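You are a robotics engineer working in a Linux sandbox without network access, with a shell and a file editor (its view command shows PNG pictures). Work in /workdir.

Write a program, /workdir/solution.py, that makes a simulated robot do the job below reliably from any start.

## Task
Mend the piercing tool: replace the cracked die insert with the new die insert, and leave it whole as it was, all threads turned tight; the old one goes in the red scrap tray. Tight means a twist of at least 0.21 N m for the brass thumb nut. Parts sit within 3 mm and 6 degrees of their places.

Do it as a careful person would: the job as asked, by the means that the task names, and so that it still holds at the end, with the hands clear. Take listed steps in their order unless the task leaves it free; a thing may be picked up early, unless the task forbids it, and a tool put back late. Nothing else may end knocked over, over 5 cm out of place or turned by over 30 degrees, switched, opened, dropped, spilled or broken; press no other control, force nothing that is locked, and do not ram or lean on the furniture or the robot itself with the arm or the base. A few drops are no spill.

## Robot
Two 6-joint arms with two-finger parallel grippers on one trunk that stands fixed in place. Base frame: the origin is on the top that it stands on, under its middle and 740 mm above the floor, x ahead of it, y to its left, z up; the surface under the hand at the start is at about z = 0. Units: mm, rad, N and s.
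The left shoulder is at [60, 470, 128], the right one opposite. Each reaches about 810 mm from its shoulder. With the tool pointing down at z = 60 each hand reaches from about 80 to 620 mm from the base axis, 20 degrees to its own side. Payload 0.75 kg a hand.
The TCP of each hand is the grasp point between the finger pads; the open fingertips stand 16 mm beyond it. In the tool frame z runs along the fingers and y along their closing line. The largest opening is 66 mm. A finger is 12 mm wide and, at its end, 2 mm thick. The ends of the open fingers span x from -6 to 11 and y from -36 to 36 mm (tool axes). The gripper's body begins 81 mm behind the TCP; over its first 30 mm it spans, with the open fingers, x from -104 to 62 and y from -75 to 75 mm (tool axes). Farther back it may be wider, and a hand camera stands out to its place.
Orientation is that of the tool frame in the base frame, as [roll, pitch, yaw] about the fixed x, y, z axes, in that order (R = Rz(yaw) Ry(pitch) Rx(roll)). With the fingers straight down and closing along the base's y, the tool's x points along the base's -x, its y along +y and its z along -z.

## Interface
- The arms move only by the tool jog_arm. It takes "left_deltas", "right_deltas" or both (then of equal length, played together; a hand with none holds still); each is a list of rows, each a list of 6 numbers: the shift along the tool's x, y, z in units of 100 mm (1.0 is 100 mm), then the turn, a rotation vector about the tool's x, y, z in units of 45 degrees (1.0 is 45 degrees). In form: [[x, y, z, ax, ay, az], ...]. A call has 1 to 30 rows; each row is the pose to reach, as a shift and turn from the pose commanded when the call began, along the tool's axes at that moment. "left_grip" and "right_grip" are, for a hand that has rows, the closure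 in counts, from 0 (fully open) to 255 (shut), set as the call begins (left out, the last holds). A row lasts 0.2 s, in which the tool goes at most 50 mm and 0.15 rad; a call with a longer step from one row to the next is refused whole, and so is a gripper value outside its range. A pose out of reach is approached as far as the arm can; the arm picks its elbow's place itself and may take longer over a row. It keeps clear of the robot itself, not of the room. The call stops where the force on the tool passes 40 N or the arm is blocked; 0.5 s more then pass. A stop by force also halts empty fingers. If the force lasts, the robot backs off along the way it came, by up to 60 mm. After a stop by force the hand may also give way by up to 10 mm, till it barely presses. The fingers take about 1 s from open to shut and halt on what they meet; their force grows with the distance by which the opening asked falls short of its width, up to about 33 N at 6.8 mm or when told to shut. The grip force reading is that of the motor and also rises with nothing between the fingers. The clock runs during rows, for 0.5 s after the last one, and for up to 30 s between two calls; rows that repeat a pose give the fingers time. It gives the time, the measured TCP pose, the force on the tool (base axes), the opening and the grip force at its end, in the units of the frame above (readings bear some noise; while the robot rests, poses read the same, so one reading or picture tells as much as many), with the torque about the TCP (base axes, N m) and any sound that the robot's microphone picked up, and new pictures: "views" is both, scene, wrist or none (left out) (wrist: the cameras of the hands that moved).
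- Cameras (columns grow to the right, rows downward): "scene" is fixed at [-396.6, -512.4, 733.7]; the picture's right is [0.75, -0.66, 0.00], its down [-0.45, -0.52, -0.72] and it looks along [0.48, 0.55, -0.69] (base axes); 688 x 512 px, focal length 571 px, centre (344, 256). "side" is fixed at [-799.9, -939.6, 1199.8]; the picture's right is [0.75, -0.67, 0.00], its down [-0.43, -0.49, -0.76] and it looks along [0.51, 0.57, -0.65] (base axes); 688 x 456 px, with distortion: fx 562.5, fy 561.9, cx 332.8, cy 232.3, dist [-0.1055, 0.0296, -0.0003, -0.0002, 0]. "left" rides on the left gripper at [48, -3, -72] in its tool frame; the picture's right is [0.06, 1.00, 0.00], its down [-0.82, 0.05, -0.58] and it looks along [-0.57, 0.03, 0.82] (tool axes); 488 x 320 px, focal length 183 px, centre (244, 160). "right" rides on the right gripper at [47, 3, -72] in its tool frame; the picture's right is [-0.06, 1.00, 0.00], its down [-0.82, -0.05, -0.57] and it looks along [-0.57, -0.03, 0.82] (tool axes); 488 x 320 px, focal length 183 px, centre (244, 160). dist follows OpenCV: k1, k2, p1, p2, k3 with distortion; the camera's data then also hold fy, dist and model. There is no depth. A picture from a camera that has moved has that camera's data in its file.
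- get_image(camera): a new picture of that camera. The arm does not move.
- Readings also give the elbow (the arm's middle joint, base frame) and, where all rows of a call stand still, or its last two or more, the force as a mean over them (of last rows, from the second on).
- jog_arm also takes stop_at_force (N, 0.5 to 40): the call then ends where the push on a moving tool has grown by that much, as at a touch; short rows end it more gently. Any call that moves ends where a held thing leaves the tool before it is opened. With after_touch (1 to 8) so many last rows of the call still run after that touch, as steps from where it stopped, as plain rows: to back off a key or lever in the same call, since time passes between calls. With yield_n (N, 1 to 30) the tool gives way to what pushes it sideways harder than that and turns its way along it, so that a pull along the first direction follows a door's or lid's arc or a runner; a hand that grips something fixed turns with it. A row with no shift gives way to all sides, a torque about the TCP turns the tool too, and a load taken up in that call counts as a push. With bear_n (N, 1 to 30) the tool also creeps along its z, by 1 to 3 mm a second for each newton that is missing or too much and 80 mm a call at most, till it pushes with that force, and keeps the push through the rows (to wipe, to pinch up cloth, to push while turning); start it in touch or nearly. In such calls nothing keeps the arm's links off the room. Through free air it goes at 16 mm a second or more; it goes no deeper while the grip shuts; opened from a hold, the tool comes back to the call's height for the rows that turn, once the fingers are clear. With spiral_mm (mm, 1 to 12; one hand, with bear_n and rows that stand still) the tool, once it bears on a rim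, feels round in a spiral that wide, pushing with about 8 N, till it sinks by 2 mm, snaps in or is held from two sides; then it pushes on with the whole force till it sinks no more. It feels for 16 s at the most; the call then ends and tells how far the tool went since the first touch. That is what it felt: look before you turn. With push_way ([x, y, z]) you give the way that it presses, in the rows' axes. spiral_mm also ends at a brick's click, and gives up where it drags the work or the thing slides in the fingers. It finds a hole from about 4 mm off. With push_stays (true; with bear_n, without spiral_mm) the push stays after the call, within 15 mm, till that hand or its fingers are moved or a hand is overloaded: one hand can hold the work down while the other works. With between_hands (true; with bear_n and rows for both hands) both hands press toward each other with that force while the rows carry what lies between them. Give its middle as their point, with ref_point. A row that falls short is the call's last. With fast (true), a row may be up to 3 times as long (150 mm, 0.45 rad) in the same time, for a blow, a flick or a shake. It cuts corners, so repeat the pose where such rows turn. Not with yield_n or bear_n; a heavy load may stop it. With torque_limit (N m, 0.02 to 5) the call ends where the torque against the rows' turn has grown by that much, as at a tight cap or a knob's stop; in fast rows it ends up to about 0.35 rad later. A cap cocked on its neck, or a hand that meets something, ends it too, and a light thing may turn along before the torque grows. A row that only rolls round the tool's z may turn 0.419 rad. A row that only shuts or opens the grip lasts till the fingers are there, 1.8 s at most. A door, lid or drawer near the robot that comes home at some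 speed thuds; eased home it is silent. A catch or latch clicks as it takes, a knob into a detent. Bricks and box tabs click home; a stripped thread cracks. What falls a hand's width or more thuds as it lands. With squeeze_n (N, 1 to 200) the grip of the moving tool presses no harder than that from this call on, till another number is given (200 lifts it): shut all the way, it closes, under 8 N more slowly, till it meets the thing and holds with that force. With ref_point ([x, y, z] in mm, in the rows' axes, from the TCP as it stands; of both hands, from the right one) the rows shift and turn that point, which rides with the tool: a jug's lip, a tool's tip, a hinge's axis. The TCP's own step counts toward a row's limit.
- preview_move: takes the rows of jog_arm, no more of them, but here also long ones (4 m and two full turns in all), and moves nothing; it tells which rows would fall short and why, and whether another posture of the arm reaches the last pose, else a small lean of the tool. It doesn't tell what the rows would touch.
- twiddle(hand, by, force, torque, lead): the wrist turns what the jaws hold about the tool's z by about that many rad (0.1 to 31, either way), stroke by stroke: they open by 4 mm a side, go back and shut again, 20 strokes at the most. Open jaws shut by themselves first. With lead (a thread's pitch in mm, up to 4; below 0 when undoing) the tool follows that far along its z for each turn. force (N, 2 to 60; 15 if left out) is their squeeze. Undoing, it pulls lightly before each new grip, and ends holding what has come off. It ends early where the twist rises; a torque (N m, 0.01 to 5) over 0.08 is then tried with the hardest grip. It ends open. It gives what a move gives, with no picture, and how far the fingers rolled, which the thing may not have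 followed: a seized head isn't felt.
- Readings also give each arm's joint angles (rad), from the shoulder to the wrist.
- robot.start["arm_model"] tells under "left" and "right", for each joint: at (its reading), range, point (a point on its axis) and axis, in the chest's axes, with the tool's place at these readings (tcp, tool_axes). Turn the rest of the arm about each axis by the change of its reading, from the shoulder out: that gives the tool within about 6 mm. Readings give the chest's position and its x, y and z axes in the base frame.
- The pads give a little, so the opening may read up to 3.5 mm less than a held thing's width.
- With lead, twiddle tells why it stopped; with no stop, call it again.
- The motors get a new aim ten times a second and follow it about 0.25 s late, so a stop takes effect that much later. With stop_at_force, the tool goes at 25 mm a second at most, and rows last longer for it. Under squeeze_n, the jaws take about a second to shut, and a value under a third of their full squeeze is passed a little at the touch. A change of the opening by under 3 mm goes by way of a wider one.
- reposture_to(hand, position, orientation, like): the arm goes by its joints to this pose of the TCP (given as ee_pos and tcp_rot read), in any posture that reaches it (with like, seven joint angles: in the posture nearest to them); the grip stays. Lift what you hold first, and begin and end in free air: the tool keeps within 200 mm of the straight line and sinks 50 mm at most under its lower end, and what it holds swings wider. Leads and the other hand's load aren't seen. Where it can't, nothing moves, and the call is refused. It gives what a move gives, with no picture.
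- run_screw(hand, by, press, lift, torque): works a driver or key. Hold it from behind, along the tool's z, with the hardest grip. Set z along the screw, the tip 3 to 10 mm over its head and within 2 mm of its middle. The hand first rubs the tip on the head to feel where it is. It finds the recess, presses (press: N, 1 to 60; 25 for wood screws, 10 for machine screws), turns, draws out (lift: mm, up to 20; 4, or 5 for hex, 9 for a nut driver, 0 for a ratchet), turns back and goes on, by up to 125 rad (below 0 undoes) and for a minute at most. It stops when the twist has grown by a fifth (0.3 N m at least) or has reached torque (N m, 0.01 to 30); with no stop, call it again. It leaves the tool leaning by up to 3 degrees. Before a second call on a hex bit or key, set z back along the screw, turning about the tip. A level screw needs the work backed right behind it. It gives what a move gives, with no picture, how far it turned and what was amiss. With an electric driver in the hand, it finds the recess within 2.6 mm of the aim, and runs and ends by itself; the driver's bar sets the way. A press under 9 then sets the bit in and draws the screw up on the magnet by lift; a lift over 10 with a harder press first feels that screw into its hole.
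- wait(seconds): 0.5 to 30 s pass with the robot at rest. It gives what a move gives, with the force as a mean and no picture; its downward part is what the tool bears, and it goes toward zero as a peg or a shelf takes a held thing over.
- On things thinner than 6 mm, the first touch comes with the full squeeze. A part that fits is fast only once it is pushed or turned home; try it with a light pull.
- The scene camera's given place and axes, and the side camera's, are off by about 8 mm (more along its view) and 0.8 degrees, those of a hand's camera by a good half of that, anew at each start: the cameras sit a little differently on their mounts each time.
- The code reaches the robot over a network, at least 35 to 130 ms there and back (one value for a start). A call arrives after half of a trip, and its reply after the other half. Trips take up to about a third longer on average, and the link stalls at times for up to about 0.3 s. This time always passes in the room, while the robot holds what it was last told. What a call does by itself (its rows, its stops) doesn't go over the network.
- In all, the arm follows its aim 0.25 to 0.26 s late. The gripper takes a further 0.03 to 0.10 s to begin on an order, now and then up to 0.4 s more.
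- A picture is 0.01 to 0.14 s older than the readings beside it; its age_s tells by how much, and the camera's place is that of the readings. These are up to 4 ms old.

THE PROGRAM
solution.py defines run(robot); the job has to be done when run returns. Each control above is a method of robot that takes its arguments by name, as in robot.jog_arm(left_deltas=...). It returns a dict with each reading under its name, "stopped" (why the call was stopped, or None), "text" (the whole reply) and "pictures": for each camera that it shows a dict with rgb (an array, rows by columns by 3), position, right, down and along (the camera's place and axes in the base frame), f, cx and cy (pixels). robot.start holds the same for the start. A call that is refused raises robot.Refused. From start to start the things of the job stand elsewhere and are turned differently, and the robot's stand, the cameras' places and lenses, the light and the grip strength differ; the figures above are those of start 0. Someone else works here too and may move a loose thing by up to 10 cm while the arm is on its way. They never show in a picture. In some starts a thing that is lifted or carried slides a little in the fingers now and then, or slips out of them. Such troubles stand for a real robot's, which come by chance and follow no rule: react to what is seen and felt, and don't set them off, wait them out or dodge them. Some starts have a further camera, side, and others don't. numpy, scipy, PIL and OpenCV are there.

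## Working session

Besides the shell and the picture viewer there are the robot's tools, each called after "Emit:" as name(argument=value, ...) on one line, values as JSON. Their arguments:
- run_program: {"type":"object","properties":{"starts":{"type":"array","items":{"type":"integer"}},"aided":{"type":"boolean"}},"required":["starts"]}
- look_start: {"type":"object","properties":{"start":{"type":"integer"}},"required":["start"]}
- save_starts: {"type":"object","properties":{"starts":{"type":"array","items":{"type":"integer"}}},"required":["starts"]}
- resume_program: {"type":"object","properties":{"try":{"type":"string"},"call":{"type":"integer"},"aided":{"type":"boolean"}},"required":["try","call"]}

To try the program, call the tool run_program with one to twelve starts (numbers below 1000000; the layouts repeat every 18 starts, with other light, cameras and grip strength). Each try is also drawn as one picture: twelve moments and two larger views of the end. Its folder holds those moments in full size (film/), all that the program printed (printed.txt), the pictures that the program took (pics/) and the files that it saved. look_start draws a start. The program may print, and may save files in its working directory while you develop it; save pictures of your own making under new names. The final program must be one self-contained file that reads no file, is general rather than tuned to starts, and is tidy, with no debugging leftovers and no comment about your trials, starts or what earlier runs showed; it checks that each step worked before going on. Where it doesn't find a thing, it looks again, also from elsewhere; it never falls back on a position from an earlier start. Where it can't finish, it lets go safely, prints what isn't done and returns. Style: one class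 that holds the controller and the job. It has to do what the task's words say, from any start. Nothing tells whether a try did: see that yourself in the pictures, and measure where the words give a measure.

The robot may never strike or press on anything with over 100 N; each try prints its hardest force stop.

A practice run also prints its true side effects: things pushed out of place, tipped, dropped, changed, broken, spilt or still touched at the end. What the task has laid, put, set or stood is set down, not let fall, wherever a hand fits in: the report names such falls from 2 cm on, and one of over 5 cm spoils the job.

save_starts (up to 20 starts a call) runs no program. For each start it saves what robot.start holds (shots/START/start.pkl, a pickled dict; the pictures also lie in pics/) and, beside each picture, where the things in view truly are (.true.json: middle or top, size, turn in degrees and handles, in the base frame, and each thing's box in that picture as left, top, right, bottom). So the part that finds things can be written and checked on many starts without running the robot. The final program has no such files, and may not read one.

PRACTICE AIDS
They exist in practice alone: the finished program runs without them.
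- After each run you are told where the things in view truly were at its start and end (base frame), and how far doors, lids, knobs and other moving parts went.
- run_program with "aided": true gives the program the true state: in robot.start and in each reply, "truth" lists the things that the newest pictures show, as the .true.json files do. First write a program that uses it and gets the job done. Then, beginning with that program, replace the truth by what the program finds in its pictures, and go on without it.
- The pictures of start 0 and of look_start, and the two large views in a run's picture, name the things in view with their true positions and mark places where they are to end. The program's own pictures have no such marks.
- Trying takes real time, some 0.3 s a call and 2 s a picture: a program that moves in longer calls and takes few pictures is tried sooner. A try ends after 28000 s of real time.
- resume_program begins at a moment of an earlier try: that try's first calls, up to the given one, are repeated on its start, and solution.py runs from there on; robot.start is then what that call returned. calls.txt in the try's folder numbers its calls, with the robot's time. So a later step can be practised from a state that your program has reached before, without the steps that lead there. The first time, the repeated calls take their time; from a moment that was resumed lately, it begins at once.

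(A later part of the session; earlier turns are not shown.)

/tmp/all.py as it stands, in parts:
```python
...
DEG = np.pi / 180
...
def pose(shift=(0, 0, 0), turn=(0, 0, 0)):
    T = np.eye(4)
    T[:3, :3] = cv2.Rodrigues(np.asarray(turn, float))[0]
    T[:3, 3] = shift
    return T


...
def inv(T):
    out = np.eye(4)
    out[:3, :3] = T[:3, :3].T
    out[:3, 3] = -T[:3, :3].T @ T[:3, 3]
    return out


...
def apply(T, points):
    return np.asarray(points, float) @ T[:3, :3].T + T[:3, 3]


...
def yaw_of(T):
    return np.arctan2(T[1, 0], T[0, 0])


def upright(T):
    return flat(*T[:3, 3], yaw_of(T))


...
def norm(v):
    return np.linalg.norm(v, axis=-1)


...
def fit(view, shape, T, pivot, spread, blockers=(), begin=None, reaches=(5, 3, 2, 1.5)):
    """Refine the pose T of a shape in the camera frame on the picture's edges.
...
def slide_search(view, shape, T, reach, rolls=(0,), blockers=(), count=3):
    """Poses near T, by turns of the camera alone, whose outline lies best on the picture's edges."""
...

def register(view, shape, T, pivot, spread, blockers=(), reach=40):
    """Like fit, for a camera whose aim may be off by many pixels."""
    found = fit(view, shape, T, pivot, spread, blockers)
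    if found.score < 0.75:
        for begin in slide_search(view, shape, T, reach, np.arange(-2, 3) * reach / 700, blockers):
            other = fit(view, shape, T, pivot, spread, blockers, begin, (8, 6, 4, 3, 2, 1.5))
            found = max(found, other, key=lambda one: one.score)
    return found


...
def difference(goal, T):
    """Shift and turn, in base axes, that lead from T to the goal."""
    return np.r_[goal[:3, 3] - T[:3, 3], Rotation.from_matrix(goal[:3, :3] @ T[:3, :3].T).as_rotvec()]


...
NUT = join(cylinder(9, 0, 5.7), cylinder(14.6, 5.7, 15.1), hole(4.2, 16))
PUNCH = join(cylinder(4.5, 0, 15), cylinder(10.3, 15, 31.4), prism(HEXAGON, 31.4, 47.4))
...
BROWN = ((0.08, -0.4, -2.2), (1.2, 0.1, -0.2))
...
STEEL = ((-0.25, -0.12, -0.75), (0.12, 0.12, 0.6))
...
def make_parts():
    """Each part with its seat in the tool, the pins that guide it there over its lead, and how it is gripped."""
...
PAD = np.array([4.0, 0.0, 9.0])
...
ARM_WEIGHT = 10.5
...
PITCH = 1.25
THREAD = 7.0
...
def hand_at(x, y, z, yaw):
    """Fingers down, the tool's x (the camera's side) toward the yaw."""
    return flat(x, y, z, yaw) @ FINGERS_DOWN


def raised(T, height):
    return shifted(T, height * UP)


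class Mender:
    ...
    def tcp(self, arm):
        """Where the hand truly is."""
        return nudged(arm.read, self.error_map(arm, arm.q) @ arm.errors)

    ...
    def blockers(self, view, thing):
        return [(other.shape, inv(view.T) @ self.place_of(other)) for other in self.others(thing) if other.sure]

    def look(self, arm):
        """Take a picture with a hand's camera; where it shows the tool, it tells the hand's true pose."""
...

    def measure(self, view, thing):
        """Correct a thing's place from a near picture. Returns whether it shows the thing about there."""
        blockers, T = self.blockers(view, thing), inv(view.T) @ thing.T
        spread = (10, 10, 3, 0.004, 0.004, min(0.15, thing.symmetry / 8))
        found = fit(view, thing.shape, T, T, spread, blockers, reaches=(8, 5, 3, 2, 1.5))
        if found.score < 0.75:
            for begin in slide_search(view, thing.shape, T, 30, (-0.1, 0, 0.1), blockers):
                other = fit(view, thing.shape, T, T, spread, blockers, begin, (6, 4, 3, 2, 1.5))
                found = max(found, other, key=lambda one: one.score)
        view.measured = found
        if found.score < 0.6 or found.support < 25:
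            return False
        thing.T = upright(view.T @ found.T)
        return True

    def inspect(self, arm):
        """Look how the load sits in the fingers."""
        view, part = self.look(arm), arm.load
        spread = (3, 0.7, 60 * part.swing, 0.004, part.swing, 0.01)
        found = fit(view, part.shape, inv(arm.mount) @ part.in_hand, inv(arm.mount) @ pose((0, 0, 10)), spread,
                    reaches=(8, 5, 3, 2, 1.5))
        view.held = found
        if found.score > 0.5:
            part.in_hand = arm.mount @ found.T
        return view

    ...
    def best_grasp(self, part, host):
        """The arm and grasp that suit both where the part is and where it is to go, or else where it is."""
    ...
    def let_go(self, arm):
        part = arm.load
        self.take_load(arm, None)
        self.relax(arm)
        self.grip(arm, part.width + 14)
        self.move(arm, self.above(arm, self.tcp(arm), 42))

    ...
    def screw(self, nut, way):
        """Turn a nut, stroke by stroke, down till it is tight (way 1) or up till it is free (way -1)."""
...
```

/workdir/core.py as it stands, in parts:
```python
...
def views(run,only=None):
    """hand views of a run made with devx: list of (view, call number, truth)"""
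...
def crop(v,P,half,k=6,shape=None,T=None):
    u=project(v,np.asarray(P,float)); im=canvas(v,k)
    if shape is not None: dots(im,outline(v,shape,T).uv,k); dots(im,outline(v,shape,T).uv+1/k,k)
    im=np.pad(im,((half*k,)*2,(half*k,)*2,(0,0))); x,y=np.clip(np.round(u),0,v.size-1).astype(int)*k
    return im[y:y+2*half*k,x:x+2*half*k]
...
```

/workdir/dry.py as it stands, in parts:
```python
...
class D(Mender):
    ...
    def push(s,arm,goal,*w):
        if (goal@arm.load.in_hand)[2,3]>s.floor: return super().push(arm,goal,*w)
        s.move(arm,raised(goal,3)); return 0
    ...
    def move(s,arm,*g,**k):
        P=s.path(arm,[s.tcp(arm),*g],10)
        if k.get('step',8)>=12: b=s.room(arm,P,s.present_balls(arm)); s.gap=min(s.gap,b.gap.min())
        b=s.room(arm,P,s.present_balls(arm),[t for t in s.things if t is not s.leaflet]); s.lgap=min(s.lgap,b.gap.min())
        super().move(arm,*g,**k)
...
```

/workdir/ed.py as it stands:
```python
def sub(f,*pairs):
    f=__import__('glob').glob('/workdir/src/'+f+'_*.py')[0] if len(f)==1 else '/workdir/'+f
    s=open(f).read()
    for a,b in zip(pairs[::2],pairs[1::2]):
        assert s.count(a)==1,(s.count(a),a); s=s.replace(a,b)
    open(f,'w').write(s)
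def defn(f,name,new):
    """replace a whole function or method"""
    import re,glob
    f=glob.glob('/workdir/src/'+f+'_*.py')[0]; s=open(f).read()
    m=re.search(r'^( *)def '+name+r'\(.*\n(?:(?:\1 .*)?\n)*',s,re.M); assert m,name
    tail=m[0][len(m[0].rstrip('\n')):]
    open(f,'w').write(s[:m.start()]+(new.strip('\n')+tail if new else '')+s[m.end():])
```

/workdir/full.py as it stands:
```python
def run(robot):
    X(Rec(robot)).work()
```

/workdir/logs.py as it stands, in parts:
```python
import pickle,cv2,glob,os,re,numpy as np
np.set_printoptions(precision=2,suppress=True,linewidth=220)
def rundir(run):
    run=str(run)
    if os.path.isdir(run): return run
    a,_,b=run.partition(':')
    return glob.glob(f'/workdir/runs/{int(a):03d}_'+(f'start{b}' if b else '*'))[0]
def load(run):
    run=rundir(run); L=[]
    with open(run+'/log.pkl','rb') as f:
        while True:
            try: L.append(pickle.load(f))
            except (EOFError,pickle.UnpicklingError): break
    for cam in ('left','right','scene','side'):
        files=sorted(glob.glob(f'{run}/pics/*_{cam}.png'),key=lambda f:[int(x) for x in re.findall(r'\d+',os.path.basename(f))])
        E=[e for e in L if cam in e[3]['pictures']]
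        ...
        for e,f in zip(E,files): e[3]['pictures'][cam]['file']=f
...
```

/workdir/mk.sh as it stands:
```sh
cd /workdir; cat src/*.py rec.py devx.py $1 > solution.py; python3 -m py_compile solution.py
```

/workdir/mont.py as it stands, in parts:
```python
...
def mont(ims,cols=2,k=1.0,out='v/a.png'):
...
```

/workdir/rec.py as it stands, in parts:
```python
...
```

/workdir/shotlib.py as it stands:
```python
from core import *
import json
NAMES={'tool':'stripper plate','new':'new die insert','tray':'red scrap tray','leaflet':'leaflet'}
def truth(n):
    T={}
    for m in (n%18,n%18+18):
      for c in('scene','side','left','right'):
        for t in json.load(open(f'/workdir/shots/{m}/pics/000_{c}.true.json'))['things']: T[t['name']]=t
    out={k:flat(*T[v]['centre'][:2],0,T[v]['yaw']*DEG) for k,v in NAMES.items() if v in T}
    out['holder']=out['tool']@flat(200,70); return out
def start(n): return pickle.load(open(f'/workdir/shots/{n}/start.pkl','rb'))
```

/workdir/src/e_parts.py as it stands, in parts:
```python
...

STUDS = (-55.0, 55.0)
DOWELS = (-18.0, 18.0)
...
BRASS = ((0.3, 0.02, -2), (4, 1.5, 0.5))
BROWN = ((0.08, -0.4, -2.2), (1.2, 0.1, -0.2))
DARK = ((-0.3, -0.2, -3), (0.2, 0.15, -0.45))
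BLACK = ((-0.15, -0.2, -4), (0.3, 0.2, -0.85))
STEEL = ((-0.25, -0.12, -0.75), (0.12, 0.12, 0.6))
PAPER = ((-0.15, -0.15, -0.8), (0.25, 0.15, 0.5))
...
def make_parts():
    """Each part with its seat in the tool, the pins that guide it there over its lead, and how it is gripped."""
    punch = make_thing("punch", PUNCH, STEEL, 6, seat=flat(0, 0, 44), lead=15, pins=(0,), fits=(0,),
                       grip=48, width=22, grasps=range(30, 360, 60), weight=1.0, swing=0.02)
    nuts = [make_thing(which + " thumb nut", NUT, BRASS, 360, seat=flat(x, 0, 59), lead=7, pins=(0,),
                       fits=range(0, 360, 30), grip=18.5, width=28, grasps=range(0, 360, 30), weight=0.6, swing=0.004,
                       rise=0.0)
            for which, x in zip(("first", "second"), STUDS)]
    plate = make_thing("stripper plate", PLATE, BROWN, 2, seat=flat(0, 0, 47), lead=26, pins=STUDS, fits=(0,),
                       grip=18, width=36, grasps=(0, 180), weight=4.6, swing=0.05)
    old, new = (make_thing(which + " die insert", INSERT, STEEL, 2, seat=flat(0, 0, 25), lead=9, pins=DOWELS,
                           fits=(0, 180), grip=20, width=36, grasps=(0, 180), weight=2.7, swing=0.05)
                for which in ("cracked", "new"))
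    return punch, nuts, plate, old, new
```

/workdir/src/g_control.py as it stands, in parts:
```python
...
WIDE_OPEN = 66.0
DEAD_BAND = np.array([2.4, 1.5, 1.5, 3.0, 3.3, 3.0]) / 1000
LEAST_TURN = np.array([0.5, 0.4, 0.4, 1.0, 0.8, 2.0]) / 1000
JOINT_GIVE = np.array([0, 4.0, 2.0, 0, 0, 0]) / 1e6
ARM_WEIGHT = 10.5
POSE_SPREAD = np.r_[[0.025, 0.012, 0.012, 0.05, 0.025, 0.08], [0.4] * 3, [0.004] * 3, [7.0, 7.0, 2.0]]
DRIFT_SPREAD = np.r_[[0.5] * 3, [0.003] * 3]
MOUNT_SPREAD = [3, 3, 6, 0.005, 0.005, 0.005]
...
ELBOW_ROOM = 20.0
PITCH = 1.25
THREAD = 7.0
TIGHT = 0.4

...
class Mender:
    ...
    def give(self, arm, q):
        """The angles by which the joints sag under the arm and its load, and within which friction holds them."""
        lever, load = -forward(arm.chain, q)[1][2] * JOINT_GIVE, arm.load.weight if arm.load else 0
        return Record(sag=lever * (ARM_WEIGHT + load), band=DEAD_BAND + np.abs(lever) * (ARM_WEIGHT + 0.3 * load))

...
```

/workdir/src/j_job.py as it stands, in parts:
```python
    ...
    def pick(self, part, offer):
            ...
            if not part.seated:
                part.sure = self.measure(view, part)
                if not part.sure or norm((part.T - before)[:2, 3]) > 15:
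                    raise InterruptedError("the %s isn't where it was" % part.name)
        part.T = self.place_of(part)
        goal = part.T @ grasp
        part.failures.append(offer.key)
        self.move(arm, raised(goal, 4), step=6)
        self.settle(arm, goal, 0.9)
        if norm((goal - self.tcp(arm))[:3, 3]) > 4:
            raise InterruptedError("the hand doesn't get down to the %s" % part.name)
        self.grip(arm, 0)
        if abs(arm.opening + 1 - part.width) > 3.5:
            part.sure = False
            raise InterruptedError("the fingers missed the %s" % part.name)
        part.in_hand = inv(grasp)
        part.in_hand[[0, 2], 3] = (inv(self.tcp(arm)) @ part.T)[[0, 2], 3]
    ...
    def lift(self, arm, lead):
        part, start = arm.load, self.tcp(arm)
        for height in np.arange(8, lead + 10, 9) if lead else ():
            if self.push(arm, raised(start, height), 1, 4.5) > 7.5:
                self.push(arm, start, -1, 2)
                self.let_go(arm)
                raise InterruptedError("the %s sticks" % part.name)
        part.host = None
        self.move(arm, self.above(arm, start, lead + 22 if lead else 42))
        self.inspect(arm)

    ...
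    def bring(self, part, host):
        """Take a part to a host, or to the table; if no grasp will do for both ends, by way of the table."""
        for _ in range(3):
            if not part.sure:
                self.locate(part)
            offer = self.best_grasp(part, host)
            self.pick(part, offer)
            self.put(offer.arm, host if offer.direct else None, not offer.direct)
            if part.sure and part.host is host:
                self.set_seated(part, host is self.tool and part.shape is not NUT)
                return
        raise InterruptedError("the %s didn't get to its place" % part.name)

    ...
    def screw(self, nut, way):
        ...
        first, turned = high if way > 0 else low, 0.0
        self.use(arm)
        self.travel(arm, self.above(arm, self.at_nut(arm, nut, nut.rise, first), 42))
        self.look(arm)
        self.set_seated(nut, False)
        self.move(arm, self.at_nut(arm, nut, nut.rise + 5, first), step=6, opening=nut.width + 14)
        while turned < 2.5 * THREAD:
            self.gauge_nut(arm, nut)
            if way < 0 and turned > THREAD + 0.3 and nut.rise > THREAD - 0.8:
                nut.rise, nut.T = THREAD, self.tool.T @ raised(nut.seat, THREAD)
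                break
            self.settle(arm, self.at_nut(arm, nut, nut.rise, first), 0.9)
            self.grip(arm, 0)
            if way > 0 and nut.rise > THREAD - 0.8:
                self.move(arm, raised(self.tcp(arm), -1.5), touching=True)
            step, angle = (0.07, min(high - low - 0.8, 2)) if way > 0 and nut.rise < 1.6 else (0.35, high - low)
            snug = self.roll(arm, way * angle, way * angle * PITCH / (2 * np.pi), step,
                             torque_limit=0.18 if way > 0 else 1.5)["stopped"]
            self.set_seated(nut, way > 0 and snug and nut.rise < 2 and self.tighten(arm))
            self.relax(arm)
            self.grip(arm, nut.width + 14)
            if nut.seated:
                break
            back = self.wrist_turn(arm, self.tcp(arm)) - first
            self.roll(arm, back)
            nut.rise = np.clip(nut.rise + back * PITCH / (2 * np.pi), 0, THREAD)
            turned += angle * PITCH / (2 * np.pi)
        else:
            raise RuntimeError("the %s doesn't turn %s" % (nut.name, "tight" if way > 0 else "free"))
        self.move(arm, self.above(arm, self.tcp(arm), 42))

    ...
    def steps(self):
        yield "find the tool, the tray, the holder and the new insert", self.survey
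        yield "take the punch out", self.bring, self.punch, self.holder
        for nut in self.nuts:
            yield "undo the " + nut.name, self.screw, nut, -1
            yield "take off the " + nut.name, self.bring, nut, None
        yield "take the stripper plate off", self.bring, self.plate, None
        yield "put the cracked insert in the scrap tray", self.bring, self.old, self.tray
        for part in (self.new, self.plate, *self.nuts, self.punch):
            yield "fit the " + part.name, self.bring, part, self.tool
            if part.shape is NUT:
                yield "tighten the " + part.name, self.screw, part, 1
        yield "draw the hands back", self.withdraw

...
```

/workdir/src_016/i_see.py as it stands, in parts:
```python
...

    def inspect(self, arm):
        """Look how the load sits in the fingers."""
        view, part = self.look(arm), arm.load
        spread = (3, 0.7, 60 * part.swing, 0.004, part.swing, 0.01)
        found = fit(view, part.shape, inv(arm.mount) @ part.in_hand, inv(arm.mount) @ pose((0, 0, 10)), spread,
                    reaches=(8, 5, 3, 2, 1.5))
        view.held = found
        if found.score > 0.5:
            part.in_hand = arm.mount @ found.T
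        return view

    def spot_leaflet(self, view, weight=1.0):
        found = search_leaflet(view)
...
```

View /workdir/v/a.png

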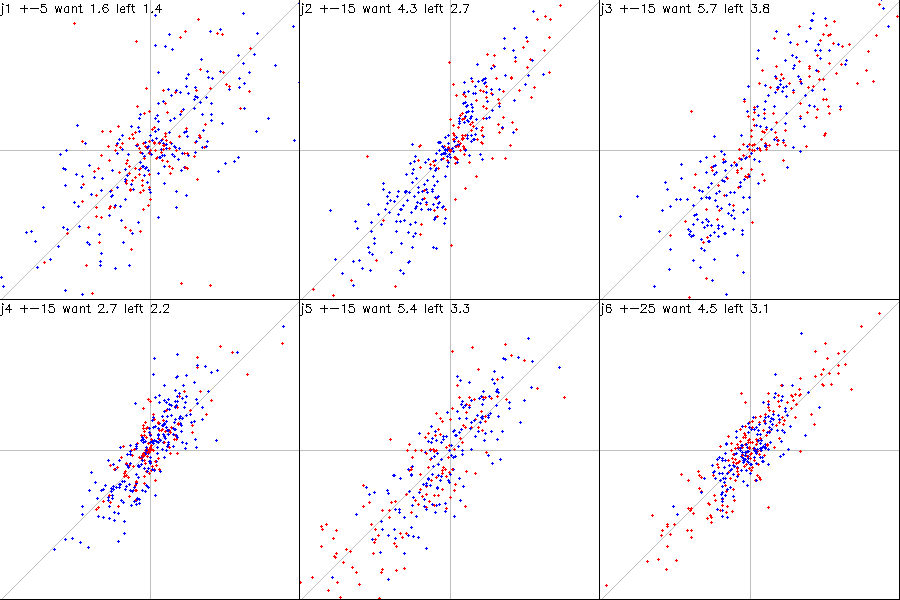

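```bash
cd /workdir; cat > rep.py <<'E'
import re,sys,glob,numpy as np
np.set_printoptions(precision=1,suppress=True,linewidth=200)
for d in sorted(glob.glob(f'/workdir/runs/{int(sys.argv[1]):03d}_*')):
    txt=open(d+'/dev.txt').read(); print('==',d[-12:],'calls',re.findall(r'^(\d+) [A-Z]',txt,re.M)[-1],[l[3:75] for l in txt.split('\n') if l.startswith('!!')])
    mates=[];slides=[];lifts=[];low=[];downs=[]
    for b in txt.split('BRING ')[1:]:
        nm=b[:3]
        for m in b.split('MATE')[1:]:
            m=re.split('LET_GO|RECOVER',m)[0]; mates.append(nm+str(len(re.findall(r'move.*\n.*touch',m))))
        for n,sc,ch in re.findall(r'(\d+) look.*\n +held (\S+) \d+ \[(.*?)\]',b):
            c=np.array(ch.split(),float)
            if abs(c).max()>1.5 or float(sc)<.7: slides.append('%s@%s %s %s'%(nm,n,sc,c[[0,2,4]]))
        p=b.split('PUT')[0]; z=[float(m.split()[2]) for m in re.findall(r'touch.*miss \[(.*?)\]',p.split('PICK')[-1])]
        if z: lifts.append(min(z))
        for m in b.split('SET_DOWN')[1:]: downs.append(len(re.findall('touch',m.split('LET_GO')[0])))
    low=['%s %s'%(a[:7],s) for a,ok,s in re.findall(r'measure (.*?) (True|False) (\S+)',txt) if float(s)<.7]
    print('  mates',*mates,'| lifts',lifts,'| downs',downs,'| maxFz',max(abs(int(x)) for x in re.findall(r'Fz (\S+)',txt)),'| tight',[re.findall(r'roll 0.03 .* twist (\S+)',t)[-1] for t in txt.split('TIGHTEN')[1:]])
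    if slides: print('  held',len(slides),*slides[:7],sep=' | ')
    if low: print('  low',low[:10])
    o=set(re.findall(r'# \d+ .*?((?:out of reach|stopped in row \d+ \(\w+ hand\): (?!the torque)|sound|heard).{0,90})',txt))
    if o: print('  ',list(o)[:4])
E
python3 rep.py 19
```

```text
== /019_start36 calls 668 []
  mates pun1 new1 str2 fir1 sec1 pun1 | lifts [2.2, 1.0, 0.9, 0.2, 1.4, -0.1] | downs [1, 1, 2, 1, 2] | maxFz 23 | tight ['0.41', '0.43']
  held | 7 | str@249 0.79 [ 0.1 -3.   2.4] | str@251 0.97 [-0.6  3.1 -2.4] | new@289 0.97 [-0.1 -0.1 -7.3] | str@340 0.92 [ 0.2 -1.7  1.4] | str@342 0.98 [-0.2  1.6 -1.3] | fir@382 0.95 [-3.9 -0.2 -0. ] | sec@507 0.69 [-0.7 -0.4 -0.2]
== /019_start37 calls 248 ["195 pick InterruptedError('the first thumb nut slipped out of the finger", "245 locate RuntimeError('the first thumb nut is nowhere to be seen')"]
  mates pun1 | lifts [0.9, -7.4] | downs [] | maxFz 24 | tight []
  low ['first t 0.34', 'first t 0.08']
   ["stopped in row 9 (left hand): the held thing left the tool; the commanded pose is now the measured one']"]
== /019_start40 calls 464 ['412 mate InterruptedError("the stripper plate doesn\'t go into its place"', '425 pick InterruptedError("the stripper plate isn\'t where it was")', "461 locate RuntimeError('the stripper plate is nowhere to be seen')"]
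  mates pun1 new1 str6 | lifts [2.2, 0.6, 1.3, -1.0, 2.3] | downs [1, 2, 2, 2, 2, 2] | maxFz 23 | tight []
  held | 11 | fir@135 0.58 [-0.3  0.1 -0. ] | str@333 0.89 [ 0.3 -1.6  1.3] | str@335 0.79 [ 1.8 -2.9  1.5] | str@337 0.75 [ 2.2 -2.6  1.3] | str@345 0.75 [1.6 1.6 4.3] | str@350 0.78 [-1.   1.4  1.8] | str@358 0.79 [-1.2  2.   3.8]
  low ['strippe 0.34']
== /019_start45 calls 617 ['334 pick InterruptedError("the first thumb nut isn\'t where it was")']
  mates pun1 new1 str1 fir1 sec2 pun1 | lifts [1.2, 1.4, 1.5, 1.0, 1.5, 0.2] | downs [2, 2, 1, 2] | maxFz 26 | tight ['0.43', '0.46']
  held | 5 | str@315 0.80 [-0.4 -2.5  2.5] | str@317 0.98 [ 0.4  2.5 -2.5] | fir@354 0.61 [0.1 0.1 0.1] | fir@356 0.68 [-0. -0.  0.] | fir@358 0.67 [ 0. -0.  0.]
  low ['first t 0.10']
== /019_start49 calls 708 ['535 pick InterruptedError("the second thumb nut isn\'t where it was")']
  mates pun1 new1 str5 fir1 sec1 pun1 | lifts [1.5, 2.2, 3.7, -5.2, 2.4, 1.7] | downs [1, 2, 2, 1] | maxFz 22 | tight ['0.50', '0.48']
  held | 12 | pun@28 1.00 [-0.5  1.8  0.8] | pun@30 0.92 [0.2 2.8 1.9] | cra@278 0.93 [0.1 1.9 1.9] | str@325 0.82 [ 1.4 -2.8  1.7] | str@327 0.78 [ 2.7 -3.6  1.5] | str@337 0.73 [1.6 0.1 5. ] | str@342 0.74 [-0.5  1.3  2.7]
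  low ['second  0.15']
== /019_start52 calls 380 ['271 pick InterruptedError("the hand doesn\'t get down to the cracked die ', '304 pick InterruptedError("the hand doesn\'t get down to the new die inse', '335 pick InterruptedError("the stripper plate isn\'t where it was")', "378 locate RuntimeError('the stripper plate is nowhere to be seen')"]
  mates pun1 new1 | lifts [-1.8, 3.9, 2.3, -3.0, 4.9] | downs [2, 1, 2, 2] | maxFz 15 | tight []
  held | 3 | pun@26 0.99 [0.5 2.1 0.5] | str@254 0.89 [ 1.8 -2.4  1.2] | str@256 0.98 [-1.4  2.5 -1.2]
  low ['strippe 0.39']
```

```bash
cd /workdir; python3 - <<'E'
from ed import *
defn('b','register','''
def register(view, shape, T, pivot, spread, blockers=(), reach=0):
    """Like fit, looking farther and farther round T (at last by `reach` pixels) till the shape matches well."""
    fits = []
    for reaches in ((2, 2, 1.5), (4, 3, 2, 1.5), (9, 6, 4, 3, 2, 1.5)):
        if all(found.score < 0.92 for found in fits):
            fits.append(fit(view, shape, T, pivot, spread, blockers, None, reaches))
    if reach and all(found.score < 0.75 for found in fits):
        fits += [fit(view, shape, T, pivot, spread, blockers, begin, (8, 6, 4, 3, 2, 1.5))
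                 for begin in slide_search(view, shape, T, reach, np.arange(-2, 3) * reach / 700, blockers)]
    return max(fits, key=lambda found: found.score)
''')
defn('i','measure','''
    def measure(self, view, thing):
        """Correct a thing's place from a near picture. Returns whether it shows the thing about there."""
        T = inv(view.T) @ thing.T
        spread = (10, 10, 3, 0.004, 0.004, min(0.15, thing.symmetry / 8))
        found = register(view, thing.shape, T, T, spread, self.blockers(view, thing), 30)
        view.measured = found
        if found.score < 0.6 or found.support < 25:
            return False
        thing.T = upright(view.T @ found.T)
        return True
''')
sub('i','''        found = fit(view, part.shape, inv(arm.mount) @ part.in_hand, inv(arm.mount) @ pose((0, 0, 10)), spread,
                    reaches=(8, 5, 3, 2, 1.5))
''','''        found = register(view, part.shape, inv(arm.mount) @ part.in_hand, inv(arm.mount) @ pose(PAD), spread)
''')
E
cat > t31.py <<'E'
from core import *
import re,sys
punch,nuts,plate,old,new=make_parts(); P={p.name:p for p in (punch,*nuts,plate,old,new)}
np.set_printoptions(precision=1,formatter={'float':lambda x:'%.1f'%x})
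ims=[]
for s in sys.argv[2:]:
    txt=open(rundir(s)+'/dev.txt').read(); N=[int(n) for n in re.findall(r'(\d+) look.*\n +held',txt)]; last=None; o=s
    for v in views(s,N):
        p=P[v.load]
        if sys.argv[1] not in p.name: continue
        T=inv(v.tcp)@v.things[p.name][0]; T=inv(hand_at(0,0,p.grip,np.round(yaw_of(inv(T))/DEG/30)*30*DEG))
        f=register(v,p.shape,inv(v.mount)@T,inv(v.mount)@pose(PAD),(3,.5,3,.004,.1,.01))
        if p is not last or v.n>n0+25: o+='\n  %s@%d'%(p.name[:3],v.n)
        o+=' %.2f%s'%(f.score,f.change[[0,2,4]]*(1,1,57.3)); last=p; n0=v.n
        if f.score<.85 and len(ims)<8: ims.append(crop(v,f.T[:3,3]+f.T[:3,2]*p.height*.7,42,3,p.shape,f.T))
    print(o)
if ims: mont(ims,4)
E
python3 t31.py nut 19:36 19:40 19:45 19:49
```

```text
19:36
  fir@131 0.89[0.4 1.9 7.0] 0.86[0.4 1.7 6.4]
  sec@228 0.95[0.0 0.5 -0.2] 0.99[-0.5 1.9 -0.7]
  fir@382 0.95[-2.9 -0.7 0.0] 0.92[-3.0 0.0 1.0] 0.95[-2.9 -0.1 1.0] 0.98[-2.9 -0.2 1.2]
  sec@507 0.94[3.0 -3.1 5.7] 0.85[3.1 -2.9 6.7] 0.90[3.2 -3.3 6.6] 0.92[3.4 -3.7 6.6]
19:40
  fir@133 0.83[0.3 2.9 7.3] 0.83[-0.7 4.7 6.8]
  sec@224 1.00[-0.9 0.1 -0.7] 0.97[-1.2 0.3 -0.9]
19:45
  fir@131 0.99[0.3 -1.4 -0.0] 0.99[-0.2 -0.7 -0.5]
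  sec@228 0.99[-1.8 0.0 -0.9] 0.99[-2.0 0.5 -0.7]
  fir@351 0.96[1.1 -1.9 -1.5] 0.96[1.6 -2.5 -0.1] 0.99[1.6 -2.6 -0.1] 0.99[1.7 -2.7 -0.1]
  sec@469 0.99[-0.5 0.0 -0.6] 1.00[-0.3 -0.2 -0.0] 1.00[-0.4 -0.2 -0.2] 1.00[-0.4 -0.2 -0.2] 1.00[-0.4 -0.2 -0.1] 1.00[-0.3 -0.3 0.1]
19:49
  fir@133 0.96[-0.2 3.0 0.6] 0.93[0.1 2.0 5.5]
  sec@232 0.99[0.3 0.1 -0.1] 0.94[-0.3 1.2 -0.3]
  fir@405 0.93[-2.5 1.9 -0.7] 0.97[-2.3 1.8 0.4] 0.99[-2.1 1.2 0.6] 0.99[-2.0 1.0 0.3]
  sec@554 0.96[1.1 -0.8 -0.2] 1.00[1.3 -0.9 -0.0] 0.97[1.2 -0.7 -0.3] 0.98[1.3 -0.8 -0.2]
```

View /workdir/v/a.png

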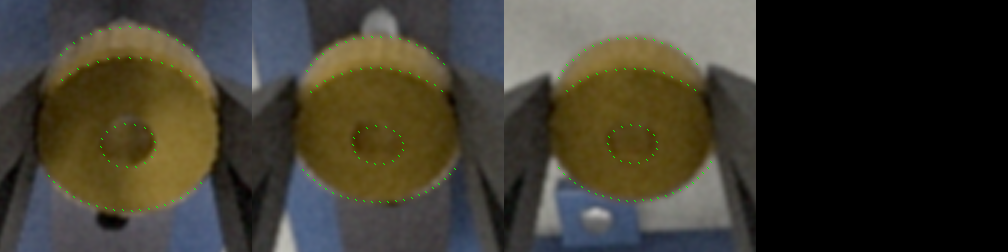

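```bash
cd /workdir; python3 t31.py punch 19:36 19:52 19:45 19:49; cp v/a.png v/b.png; python3 t31.py plate 19:36 19:49 | cut -c1-330;  python3 t31.py insert 19:36 19:49
```

```text
19:36
  pun@28 0.99[-0.8 1.4 0.8] 0.92[-0.7 1.2 0.9] 0.96[-0.7 1.4 0.9] 0.97[-0.8 1.4 1.0]
  pun@649 0.93[1.0 -0.8 1.2] 0.99[0.9 -0.5 1.2] 0.99[0.9 -0.4 1.2] 0.98[0.9 -0.6 1.1]
19:52
  pun@26 0.98[-0.6 2.4 0.6] 0.94[-0.4 1.8 0.8] 0.92[-0.4 1.8 0.8] 0.95[-0.4 1.8 0.8]
19:45
  pun@28 0.71[-3.4 7.2 8.3] 0.68[-3.5 7.4 8.2] 0.66[-3.5 7.4 8.2] 0.65[-3.5 7.4 8.3]
  pun@598 0.92[0.5 -1.9 0.9] 0.99[0.4 -1.9 0.7] 0.98[0.5 -1.9 0.7] 0.98[0.5 -1.9 0.7]
19:49
  pun@28 1.00[-1.1 3.5 0.9] 0.91[-1.0 6.4 3.3] 0.71[-2.0 6.6 12.8] 0.92[-0.9 6.3 3.1]
  pun@689 0.92[0.3 -1.2 1.2] 0.99[0.3 0.2 2.5] 0.98[0.3 0.1 2.4] 0.98[0.1 0.5 2.5]
19:36
  str@249 0.97[-0.9 -0.2 0.1] 0.98[-0.9 -0.0 -0.1]
  str@338 0.98[0.1 -0.3 0.2] 0.97[0.2 -0.6 0.4] 0.98[0.1 -0.4 0.3] 0.95[0.1 -0.4 0.3] 0.97[0.2 -0.5 0.3] 0.98[0.2 -0.4 0.3] 0.96[0.1 -0.4 0.4] 0.97[0.2 -0.5 0.4]
19:49
  str@255 0.97[0.8 0.5 -0.0] 0.95[0.9 0.6 -0.1]
  str@323 0.95[-0.2 0.6 0.3] 0.96[-0.3 0.6 0.4] 0.96[-0.2 0.6 0.4] 0.97[-0.2 0.6 0.4] 0.99[-0.4 0.5 6.1] 0.98[-0.4 0.5 6.0] 0.98[-0.5 0.5 9.2] 0.99[-0.7 0.4 13.6] 0.97[-0.7 0.4 13.7] 0.98[-0.7 0.5 13.7] 0.35[2.4 -7.3 1.4] 0.32[1.9 -6.0 4.2] 0.29[2.0 -6.3 3.5] 0.34[-0.4 -2.4 2.2] 0.42[2.4 -7.5 7.5] 0.37[-3.7 7.0 -3.9] 0.37[0.5 -2
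19:36
  cra@270 0.86[1.0 0.9 0.3] 0.93[1.0 0.9 0.4]
  new@289 0.97[-0.2 1.4 -37.3] 1.00[-0.3 1.2 -37.9] 0.87[-0.3 -0.9 0.1] 0.85[-0.1 -1.1 -0.0] 0.88[-0.1 -1.1 -0.0] 0.86[-0.1 -1.1 -0.1] 0.94[-0.1 -1.1 -0.1]
19:49
  cra@276 0.97[0.0 -0.0 0.1] 0.93[0.1 1.7 2.0]
  new@295 0.99[-0.7 -0.7 0.1] 0.96[-0.6 -0.8 0.1] 0.92[-0.6 -0.8 0.0] 0.93[-0.6 -0.8 0.1] 0.93[-0.6 -0.9 -0.0]
```

```bash
cd /workdir; for s in 45 49; do grep -m1 -A26 "PICK punch" runs/019_start$s/dev.txt | grep -v "look\|REST\|TRAVEL" | cut -c1-150 | tail -17; done; python3 - <<'E'
from core import *
ims=[]
for s,n in((45,28),(45,598),(49,28),(49,32)):
    v=views(f'19:{s}',[n])[0]; T=inv(v.T)@v.things['punch'][0]; ims.append(crop(v,apply(T,(0,0,35)),42,3,PUNCH,T))
mont(ims,4)
E
```

```text
     19 move r 4 (0.0 0.0 114.0 | 150.0) miss [-0.4 -0.3  0.5 -0.   0.2 -0.1] Fz -2 o 36.0
     21 move r 4 (0.0 0.0 96.0 | 150.0) miss [ 0.3  0.1  0.1  0.1 -0.2  0.2] Fz -2 o 36.0
     22 move r 2 (0.0 0.0 92.0 | 150.0) miss [-0.9  0.3 -1.6  0.1  0.2  0.2] Fz -6 o 36.0
     23 move r 1 (0.0 0.0 92.0 | 150.0) miss [ 0.3 -0.2  2.8 -0.1 -0.3 -0.2] Fz -0 o 36.0
     25 touch r 5 (0.4 -0.0 102.8 | 149.8) miss [ 0.4  0.1  1.2 -0.1 -0.2  0.1] Fz -9 o 20.6
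     26 touch r 5 (0.4 -0.0 111.8 | 149.8) miss [ 0.7 -0.2  1.6 -0.1 -0.4  0.1] Fz -10 o 20.6
     27 move r 3 (0.4 -0.0 131.8 | 149.8) miss [ 0.7 -0.3  1.7 -0.1 -0.2  0.2] Fz -2 o 20.6
       held 0.99 65 [-0.4 -0.   1.1  0.1  1.2  0. ] at [ 1.1 -0.1 51.9] TRUE [180.0, -49.0, 107.0] yaw -90.0 tilt 0
28 PUT right punch holder False cpu 34
     29 move r 12 (-202.1 -70.4 95.3 | 150.0) miss [-1.  -0.7  1.9 -0.1 -0.2 -0. ] Fz -1 o 20.6
       held 0.94 58 [ 0.  -0.   0.   0.1  0.1 -0. ] at [ 1.2 -0.2 52. ] TRUE [251.0, -252.0, 69.0] yaw -90.0 tilt 1
       measure punch holder True 1.00 117 [ 0.1  0.4  0.1 -0.   0.1 -0. ] (253.8 -251.3 1.5 | 90.2) 
30 MATE right punch holder  cpu 34
     31 move r 4 (-202.0 -70.0 86.4 | 149.9) miss [-0.2  1.8 -1.4  0.2  0.3 -0. ] Fz -3 o 20.6
       held 0.92 55 [ 0. -0.  0.  0. -0.  0.] at [ 1.2 -0.2 52. ] TRUE [248.0, -251.0, 58.0] yaw -90.0 tilt 1
       measure punch holder True 1.00 136 [ 0.2 -0.2 -0.5 -0.1  0.1  0.1] (254.0 -251.1 1.0 | 90.2) 
     33 move r 2 (-201.8 -70.2 79.9 | 150.0) miss [ 0.9  0.1 -0.4  0.1  0.  -0.1] Fz -0 o 20.6
     19 move r 4 (0.0 0.0 114.0 | 150.0) miss [-2.6  2.2 -2.7  0.1  0.2 -0. ] Fz -6 o 35.9
     21 move r 4 (0.0 0.0 96.0 | 150.0) miss [-0.1  0.3  1.4  0.1 -0.1  0. ] Fz -5 o 35.9
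     22 move r 2 (0.0 0.0 92.0 | 150.0) miss [ 2.  -0.6  1.5 -0.1 -0.4  0.1] Fz -1 o 35.9
     23 move r 1 (0.0 0.0 92.0 | 150.0) miss [-0.7  0.6  1.5  0.1 -0.1  0. ] Fz 0 o 35.9
     25 touch r 5 (-0.7 0.2 101.6 | 150.0) miss [ 0.3 -0.6  1.5 -0.   0.   0.1] Fz -8 o 20.8
     26 touch r 5 (-0.7 0.2 110.6 | 150.0) miss [ 0.7  0.2  3.4 -0.1 -0.5 -0.1] Fz -7 o 20.8
     27 move r 3 (-0.7 0.2 130.6 | 150.0) miss [ 0.1 -0.4  1.7 -0.1 -0.4 -0.2] Fz -3 o 20.8
       held 1.00 66 [-0.5 -0.1  1.8 -0.1  0.8 -0.1] at [-0.5 -0.  51.4] TRUE [180.0, -50.0, 107.0] yaw -90.0 tilt 0
28 PUT right punch holder False cpu 32
     29 move r 12 (-203.0 -70.0 94.2 | 149.9) miss [ 1.8  0.6  2.4  0.1 -0.2 -0.2] Fz 1 o 20.8
       held 0.92 56 [ 0.2 -0.1  2.8 -0.   1.9  0. ] at [ 1.1 -0.1 54.2] TRUE [250.0, -249.0, 67.0] yaw -90.0 tilt 1
       measure punch holder True 0.99 109 [-0.7  0.6  0.1  0.  -0.1 -0.2] (259.8 -244.1 0.8 | 2.0) 
30 MATE right punch holder  cpu 32
     31 move r 3 (-202.7 -69.1 88.1 | 149.8) miss [-1.2  0.2 -1.1  0.2 -0.1  0.2] Fz -0 o 20.8
       held 0.89 50 [-0.2  0.   0.4  0.   0.4  0. ] at [ 1.2 -0.1 54.6] TRUE [250.0, -251.0, 57.0] yaw -90.0 tilt 0
       measure punch holder True 1.00 128 [-0.  -0.1 -0.1  0.  -0.1  0. ] (259.8 -244.2 0.7 | 2.0) 
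     33 move r 2 (-203.1 -68.9 82.3 | 149.8) miss [-1.7  0.2 -0.3 -0.   0.4  0.1] Fz -2 o 20.8
```

View /workdir/v/a.png

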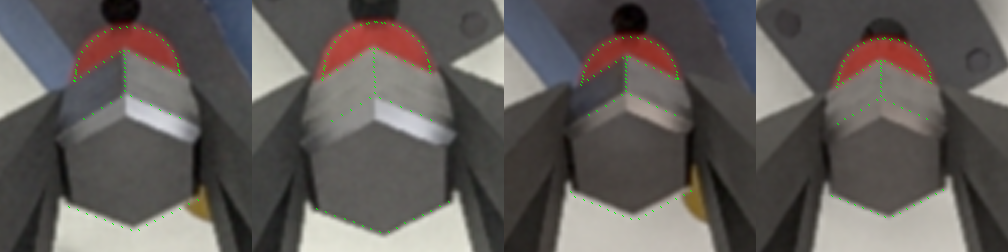

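```bash
cd /workdir; python3 - <<'E'
from ed import *
sub('g','[2.4, 1.5, 1.5, 3.0, 3.3, 3.0]','[1.8, 1.2, 1.1, 2.2, 2.6, 2.6]','[0.5, 0.4, 0.4, 1.0, 0.8, 2.0]','[0.5, 1.8, 0.8, 1.0, 0.8, 2.0]',
'(ARM_WEIGHT + 0.3 * load)','(ARM_FRICTION + 0.3 * load)','ARM_WEIGHT = 10.5\n','ARM_WEIGHT = 10.5\nARM_FRICTION = 9.2\n')
defn('g','settle','''
    def settle(self, arm, goal):
        for within in (0.9, 0.9, 1.3, 1.8):
            if norm(difference(goal, self.tcp(arm)) * (1, 1, 0.6, 25, 25, 25)) > within:
                self.move(arm, goal, step=4)
''')
sub('j','self.settle(arm, goal, 0.9)','self.settle(arm, goal)','nut.rise, first), 0.9)','nut.rise, first))')
defn('i','inspect','''
    def inspect(self, arm):
        """Look how the load sits in the fingers, and whether it has slid in them."""
        view, part, back = self.look(arm), arm.load, inv(arm.mount)
        steady, slid = (register(view, part.shape, back @ part.in_hand, back @ pose(PAD), spread)
                        for spread in ((1.5, 0.5, 0.6, 0.004, 0.006, 0.01), (4, 0.7, 4, 0.004, 0.12, 0.01)))
        found = slid if slid.score > steady.score + 0.04 else steady
        view.held = found
        if found.score > 0.5:
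            part.in_hand = arm.mount @ found.T
        return view
''')
sub('e','grip=48, width=22, grasps=range(30, 360, 60), weight=1.0, swing=0.02)','grip=45.5, width=22, grasps=range(30, 360, 60), weight=1.0)',
'weight=0.6, swing=0.004,\n                       rise=0.0)','weight=0.6,\n                       rise=0.0, engaged=THREAD + 1.4)','weight=4.6, swing=0.05','weight=4.6','weight=2.7, swing=0.05','weight=2.7',
'PLATE, BROWN','PLATE, SLATE','INSERT, STEEL, 2','INSERT, colour, 2','for which in ("cracked", "new"))','for which, colour in (("cracked", BROWN), ("new", STEEL)))',
'BROWN = ((0.08, -0.4, -2.2), (1.2, 0.1, -0.2))','BROWN = ((0.1, -0.4, -2.2), (1.2, 0.1, -0.2))\nSLATE = ((-0.3, -0.2, -1.8), (0.12, 0.05, -0.2))',
'STEEL = ((-0.25, -0.12, -0.75)','STEEL = ((-0.25, -0.12, -0.85)','STUDS = (','PITCH = 1.25\nTHREAD = 7.0\nSTUDS = (')
sub('g','PITCH = 1.25\nTHREAD = 7.0\n','')
sub('j','''        for height in np.arange(8, lead + 10, 9) if lead else ():
            if self.push(arm, raised(start, height), 1, 4.5) > 7.5:
                self.push(arm, start, -1, 2)
                self.let_go(arm)
''','''        for height in np.arange(9, lead + 10, 8) if lead else ():
            if self.push(arm, raised(start, height), 1, 4.5) > 6.8:
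                self.push(arm, start, -1, 2)
                self.let_go(arm)
                part.engaged = PITCH
''','turned > THREAD + 0.3 and nut.rise','nut.engaged < 0 and nut.rise',
'''            turned += angle * PITCH / (2 * np.pi)
''','''            turned += angle * PITCH / (2 * np.pi)
            nut.engaged += way * angle * PITCH / (2 * np.pi)
''','''            offer = self.best_grasp(part, host)
''','''            if part.shape is NUT and part.engaged > 0:
                self.screw(part, -1)
            offer = self.best_grasp(part, host)
''','''            yield "undo the " + nut.name, self.screw, nut, -1
''','')
E
OMP_NUM_THREADS=1 python3 dry.py 0 1 16 3 2>&1 | cut -c1-200; ./mk.sh full.py
```

```text
 0 calls 417 rows 3584 looks 118 gap 16 7 elb 486 518 12s R:pun L:fir(-75,90) R:sec(150,-45) R:str(25,105) L:cra(-240,0) R:new/15(125,60) R:new R:str L:fir R:sec R:pun
 1 calls 508 rows 3665 looks 134 gap 9 19 elb 517 491 11s L:pun L:fir(-50,-120) L:sec(100,90) L:str(25,-135) R:cra(-240,-0) L:new L:str L:fir L:sec L:pun
16 calls 403 rows 3359 looks 113 gap 8 8 elb 467 467 12s L:pun R:fir(-125,-90) L:sec(100,-90) L:str(150,-135) R:cra(-240,0) L:new L:str R:fir L:sec L:pun
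 3 calls 409 rows 3561 looks 118 gap 14 9 elb 492 491 12s R:pun L:fir(-75,90) R:sec(150,-45) R:str(50,120) L:cra(-240,0) R:new/15(125,45) R:new R:str L:fir R:sec R:pun
```

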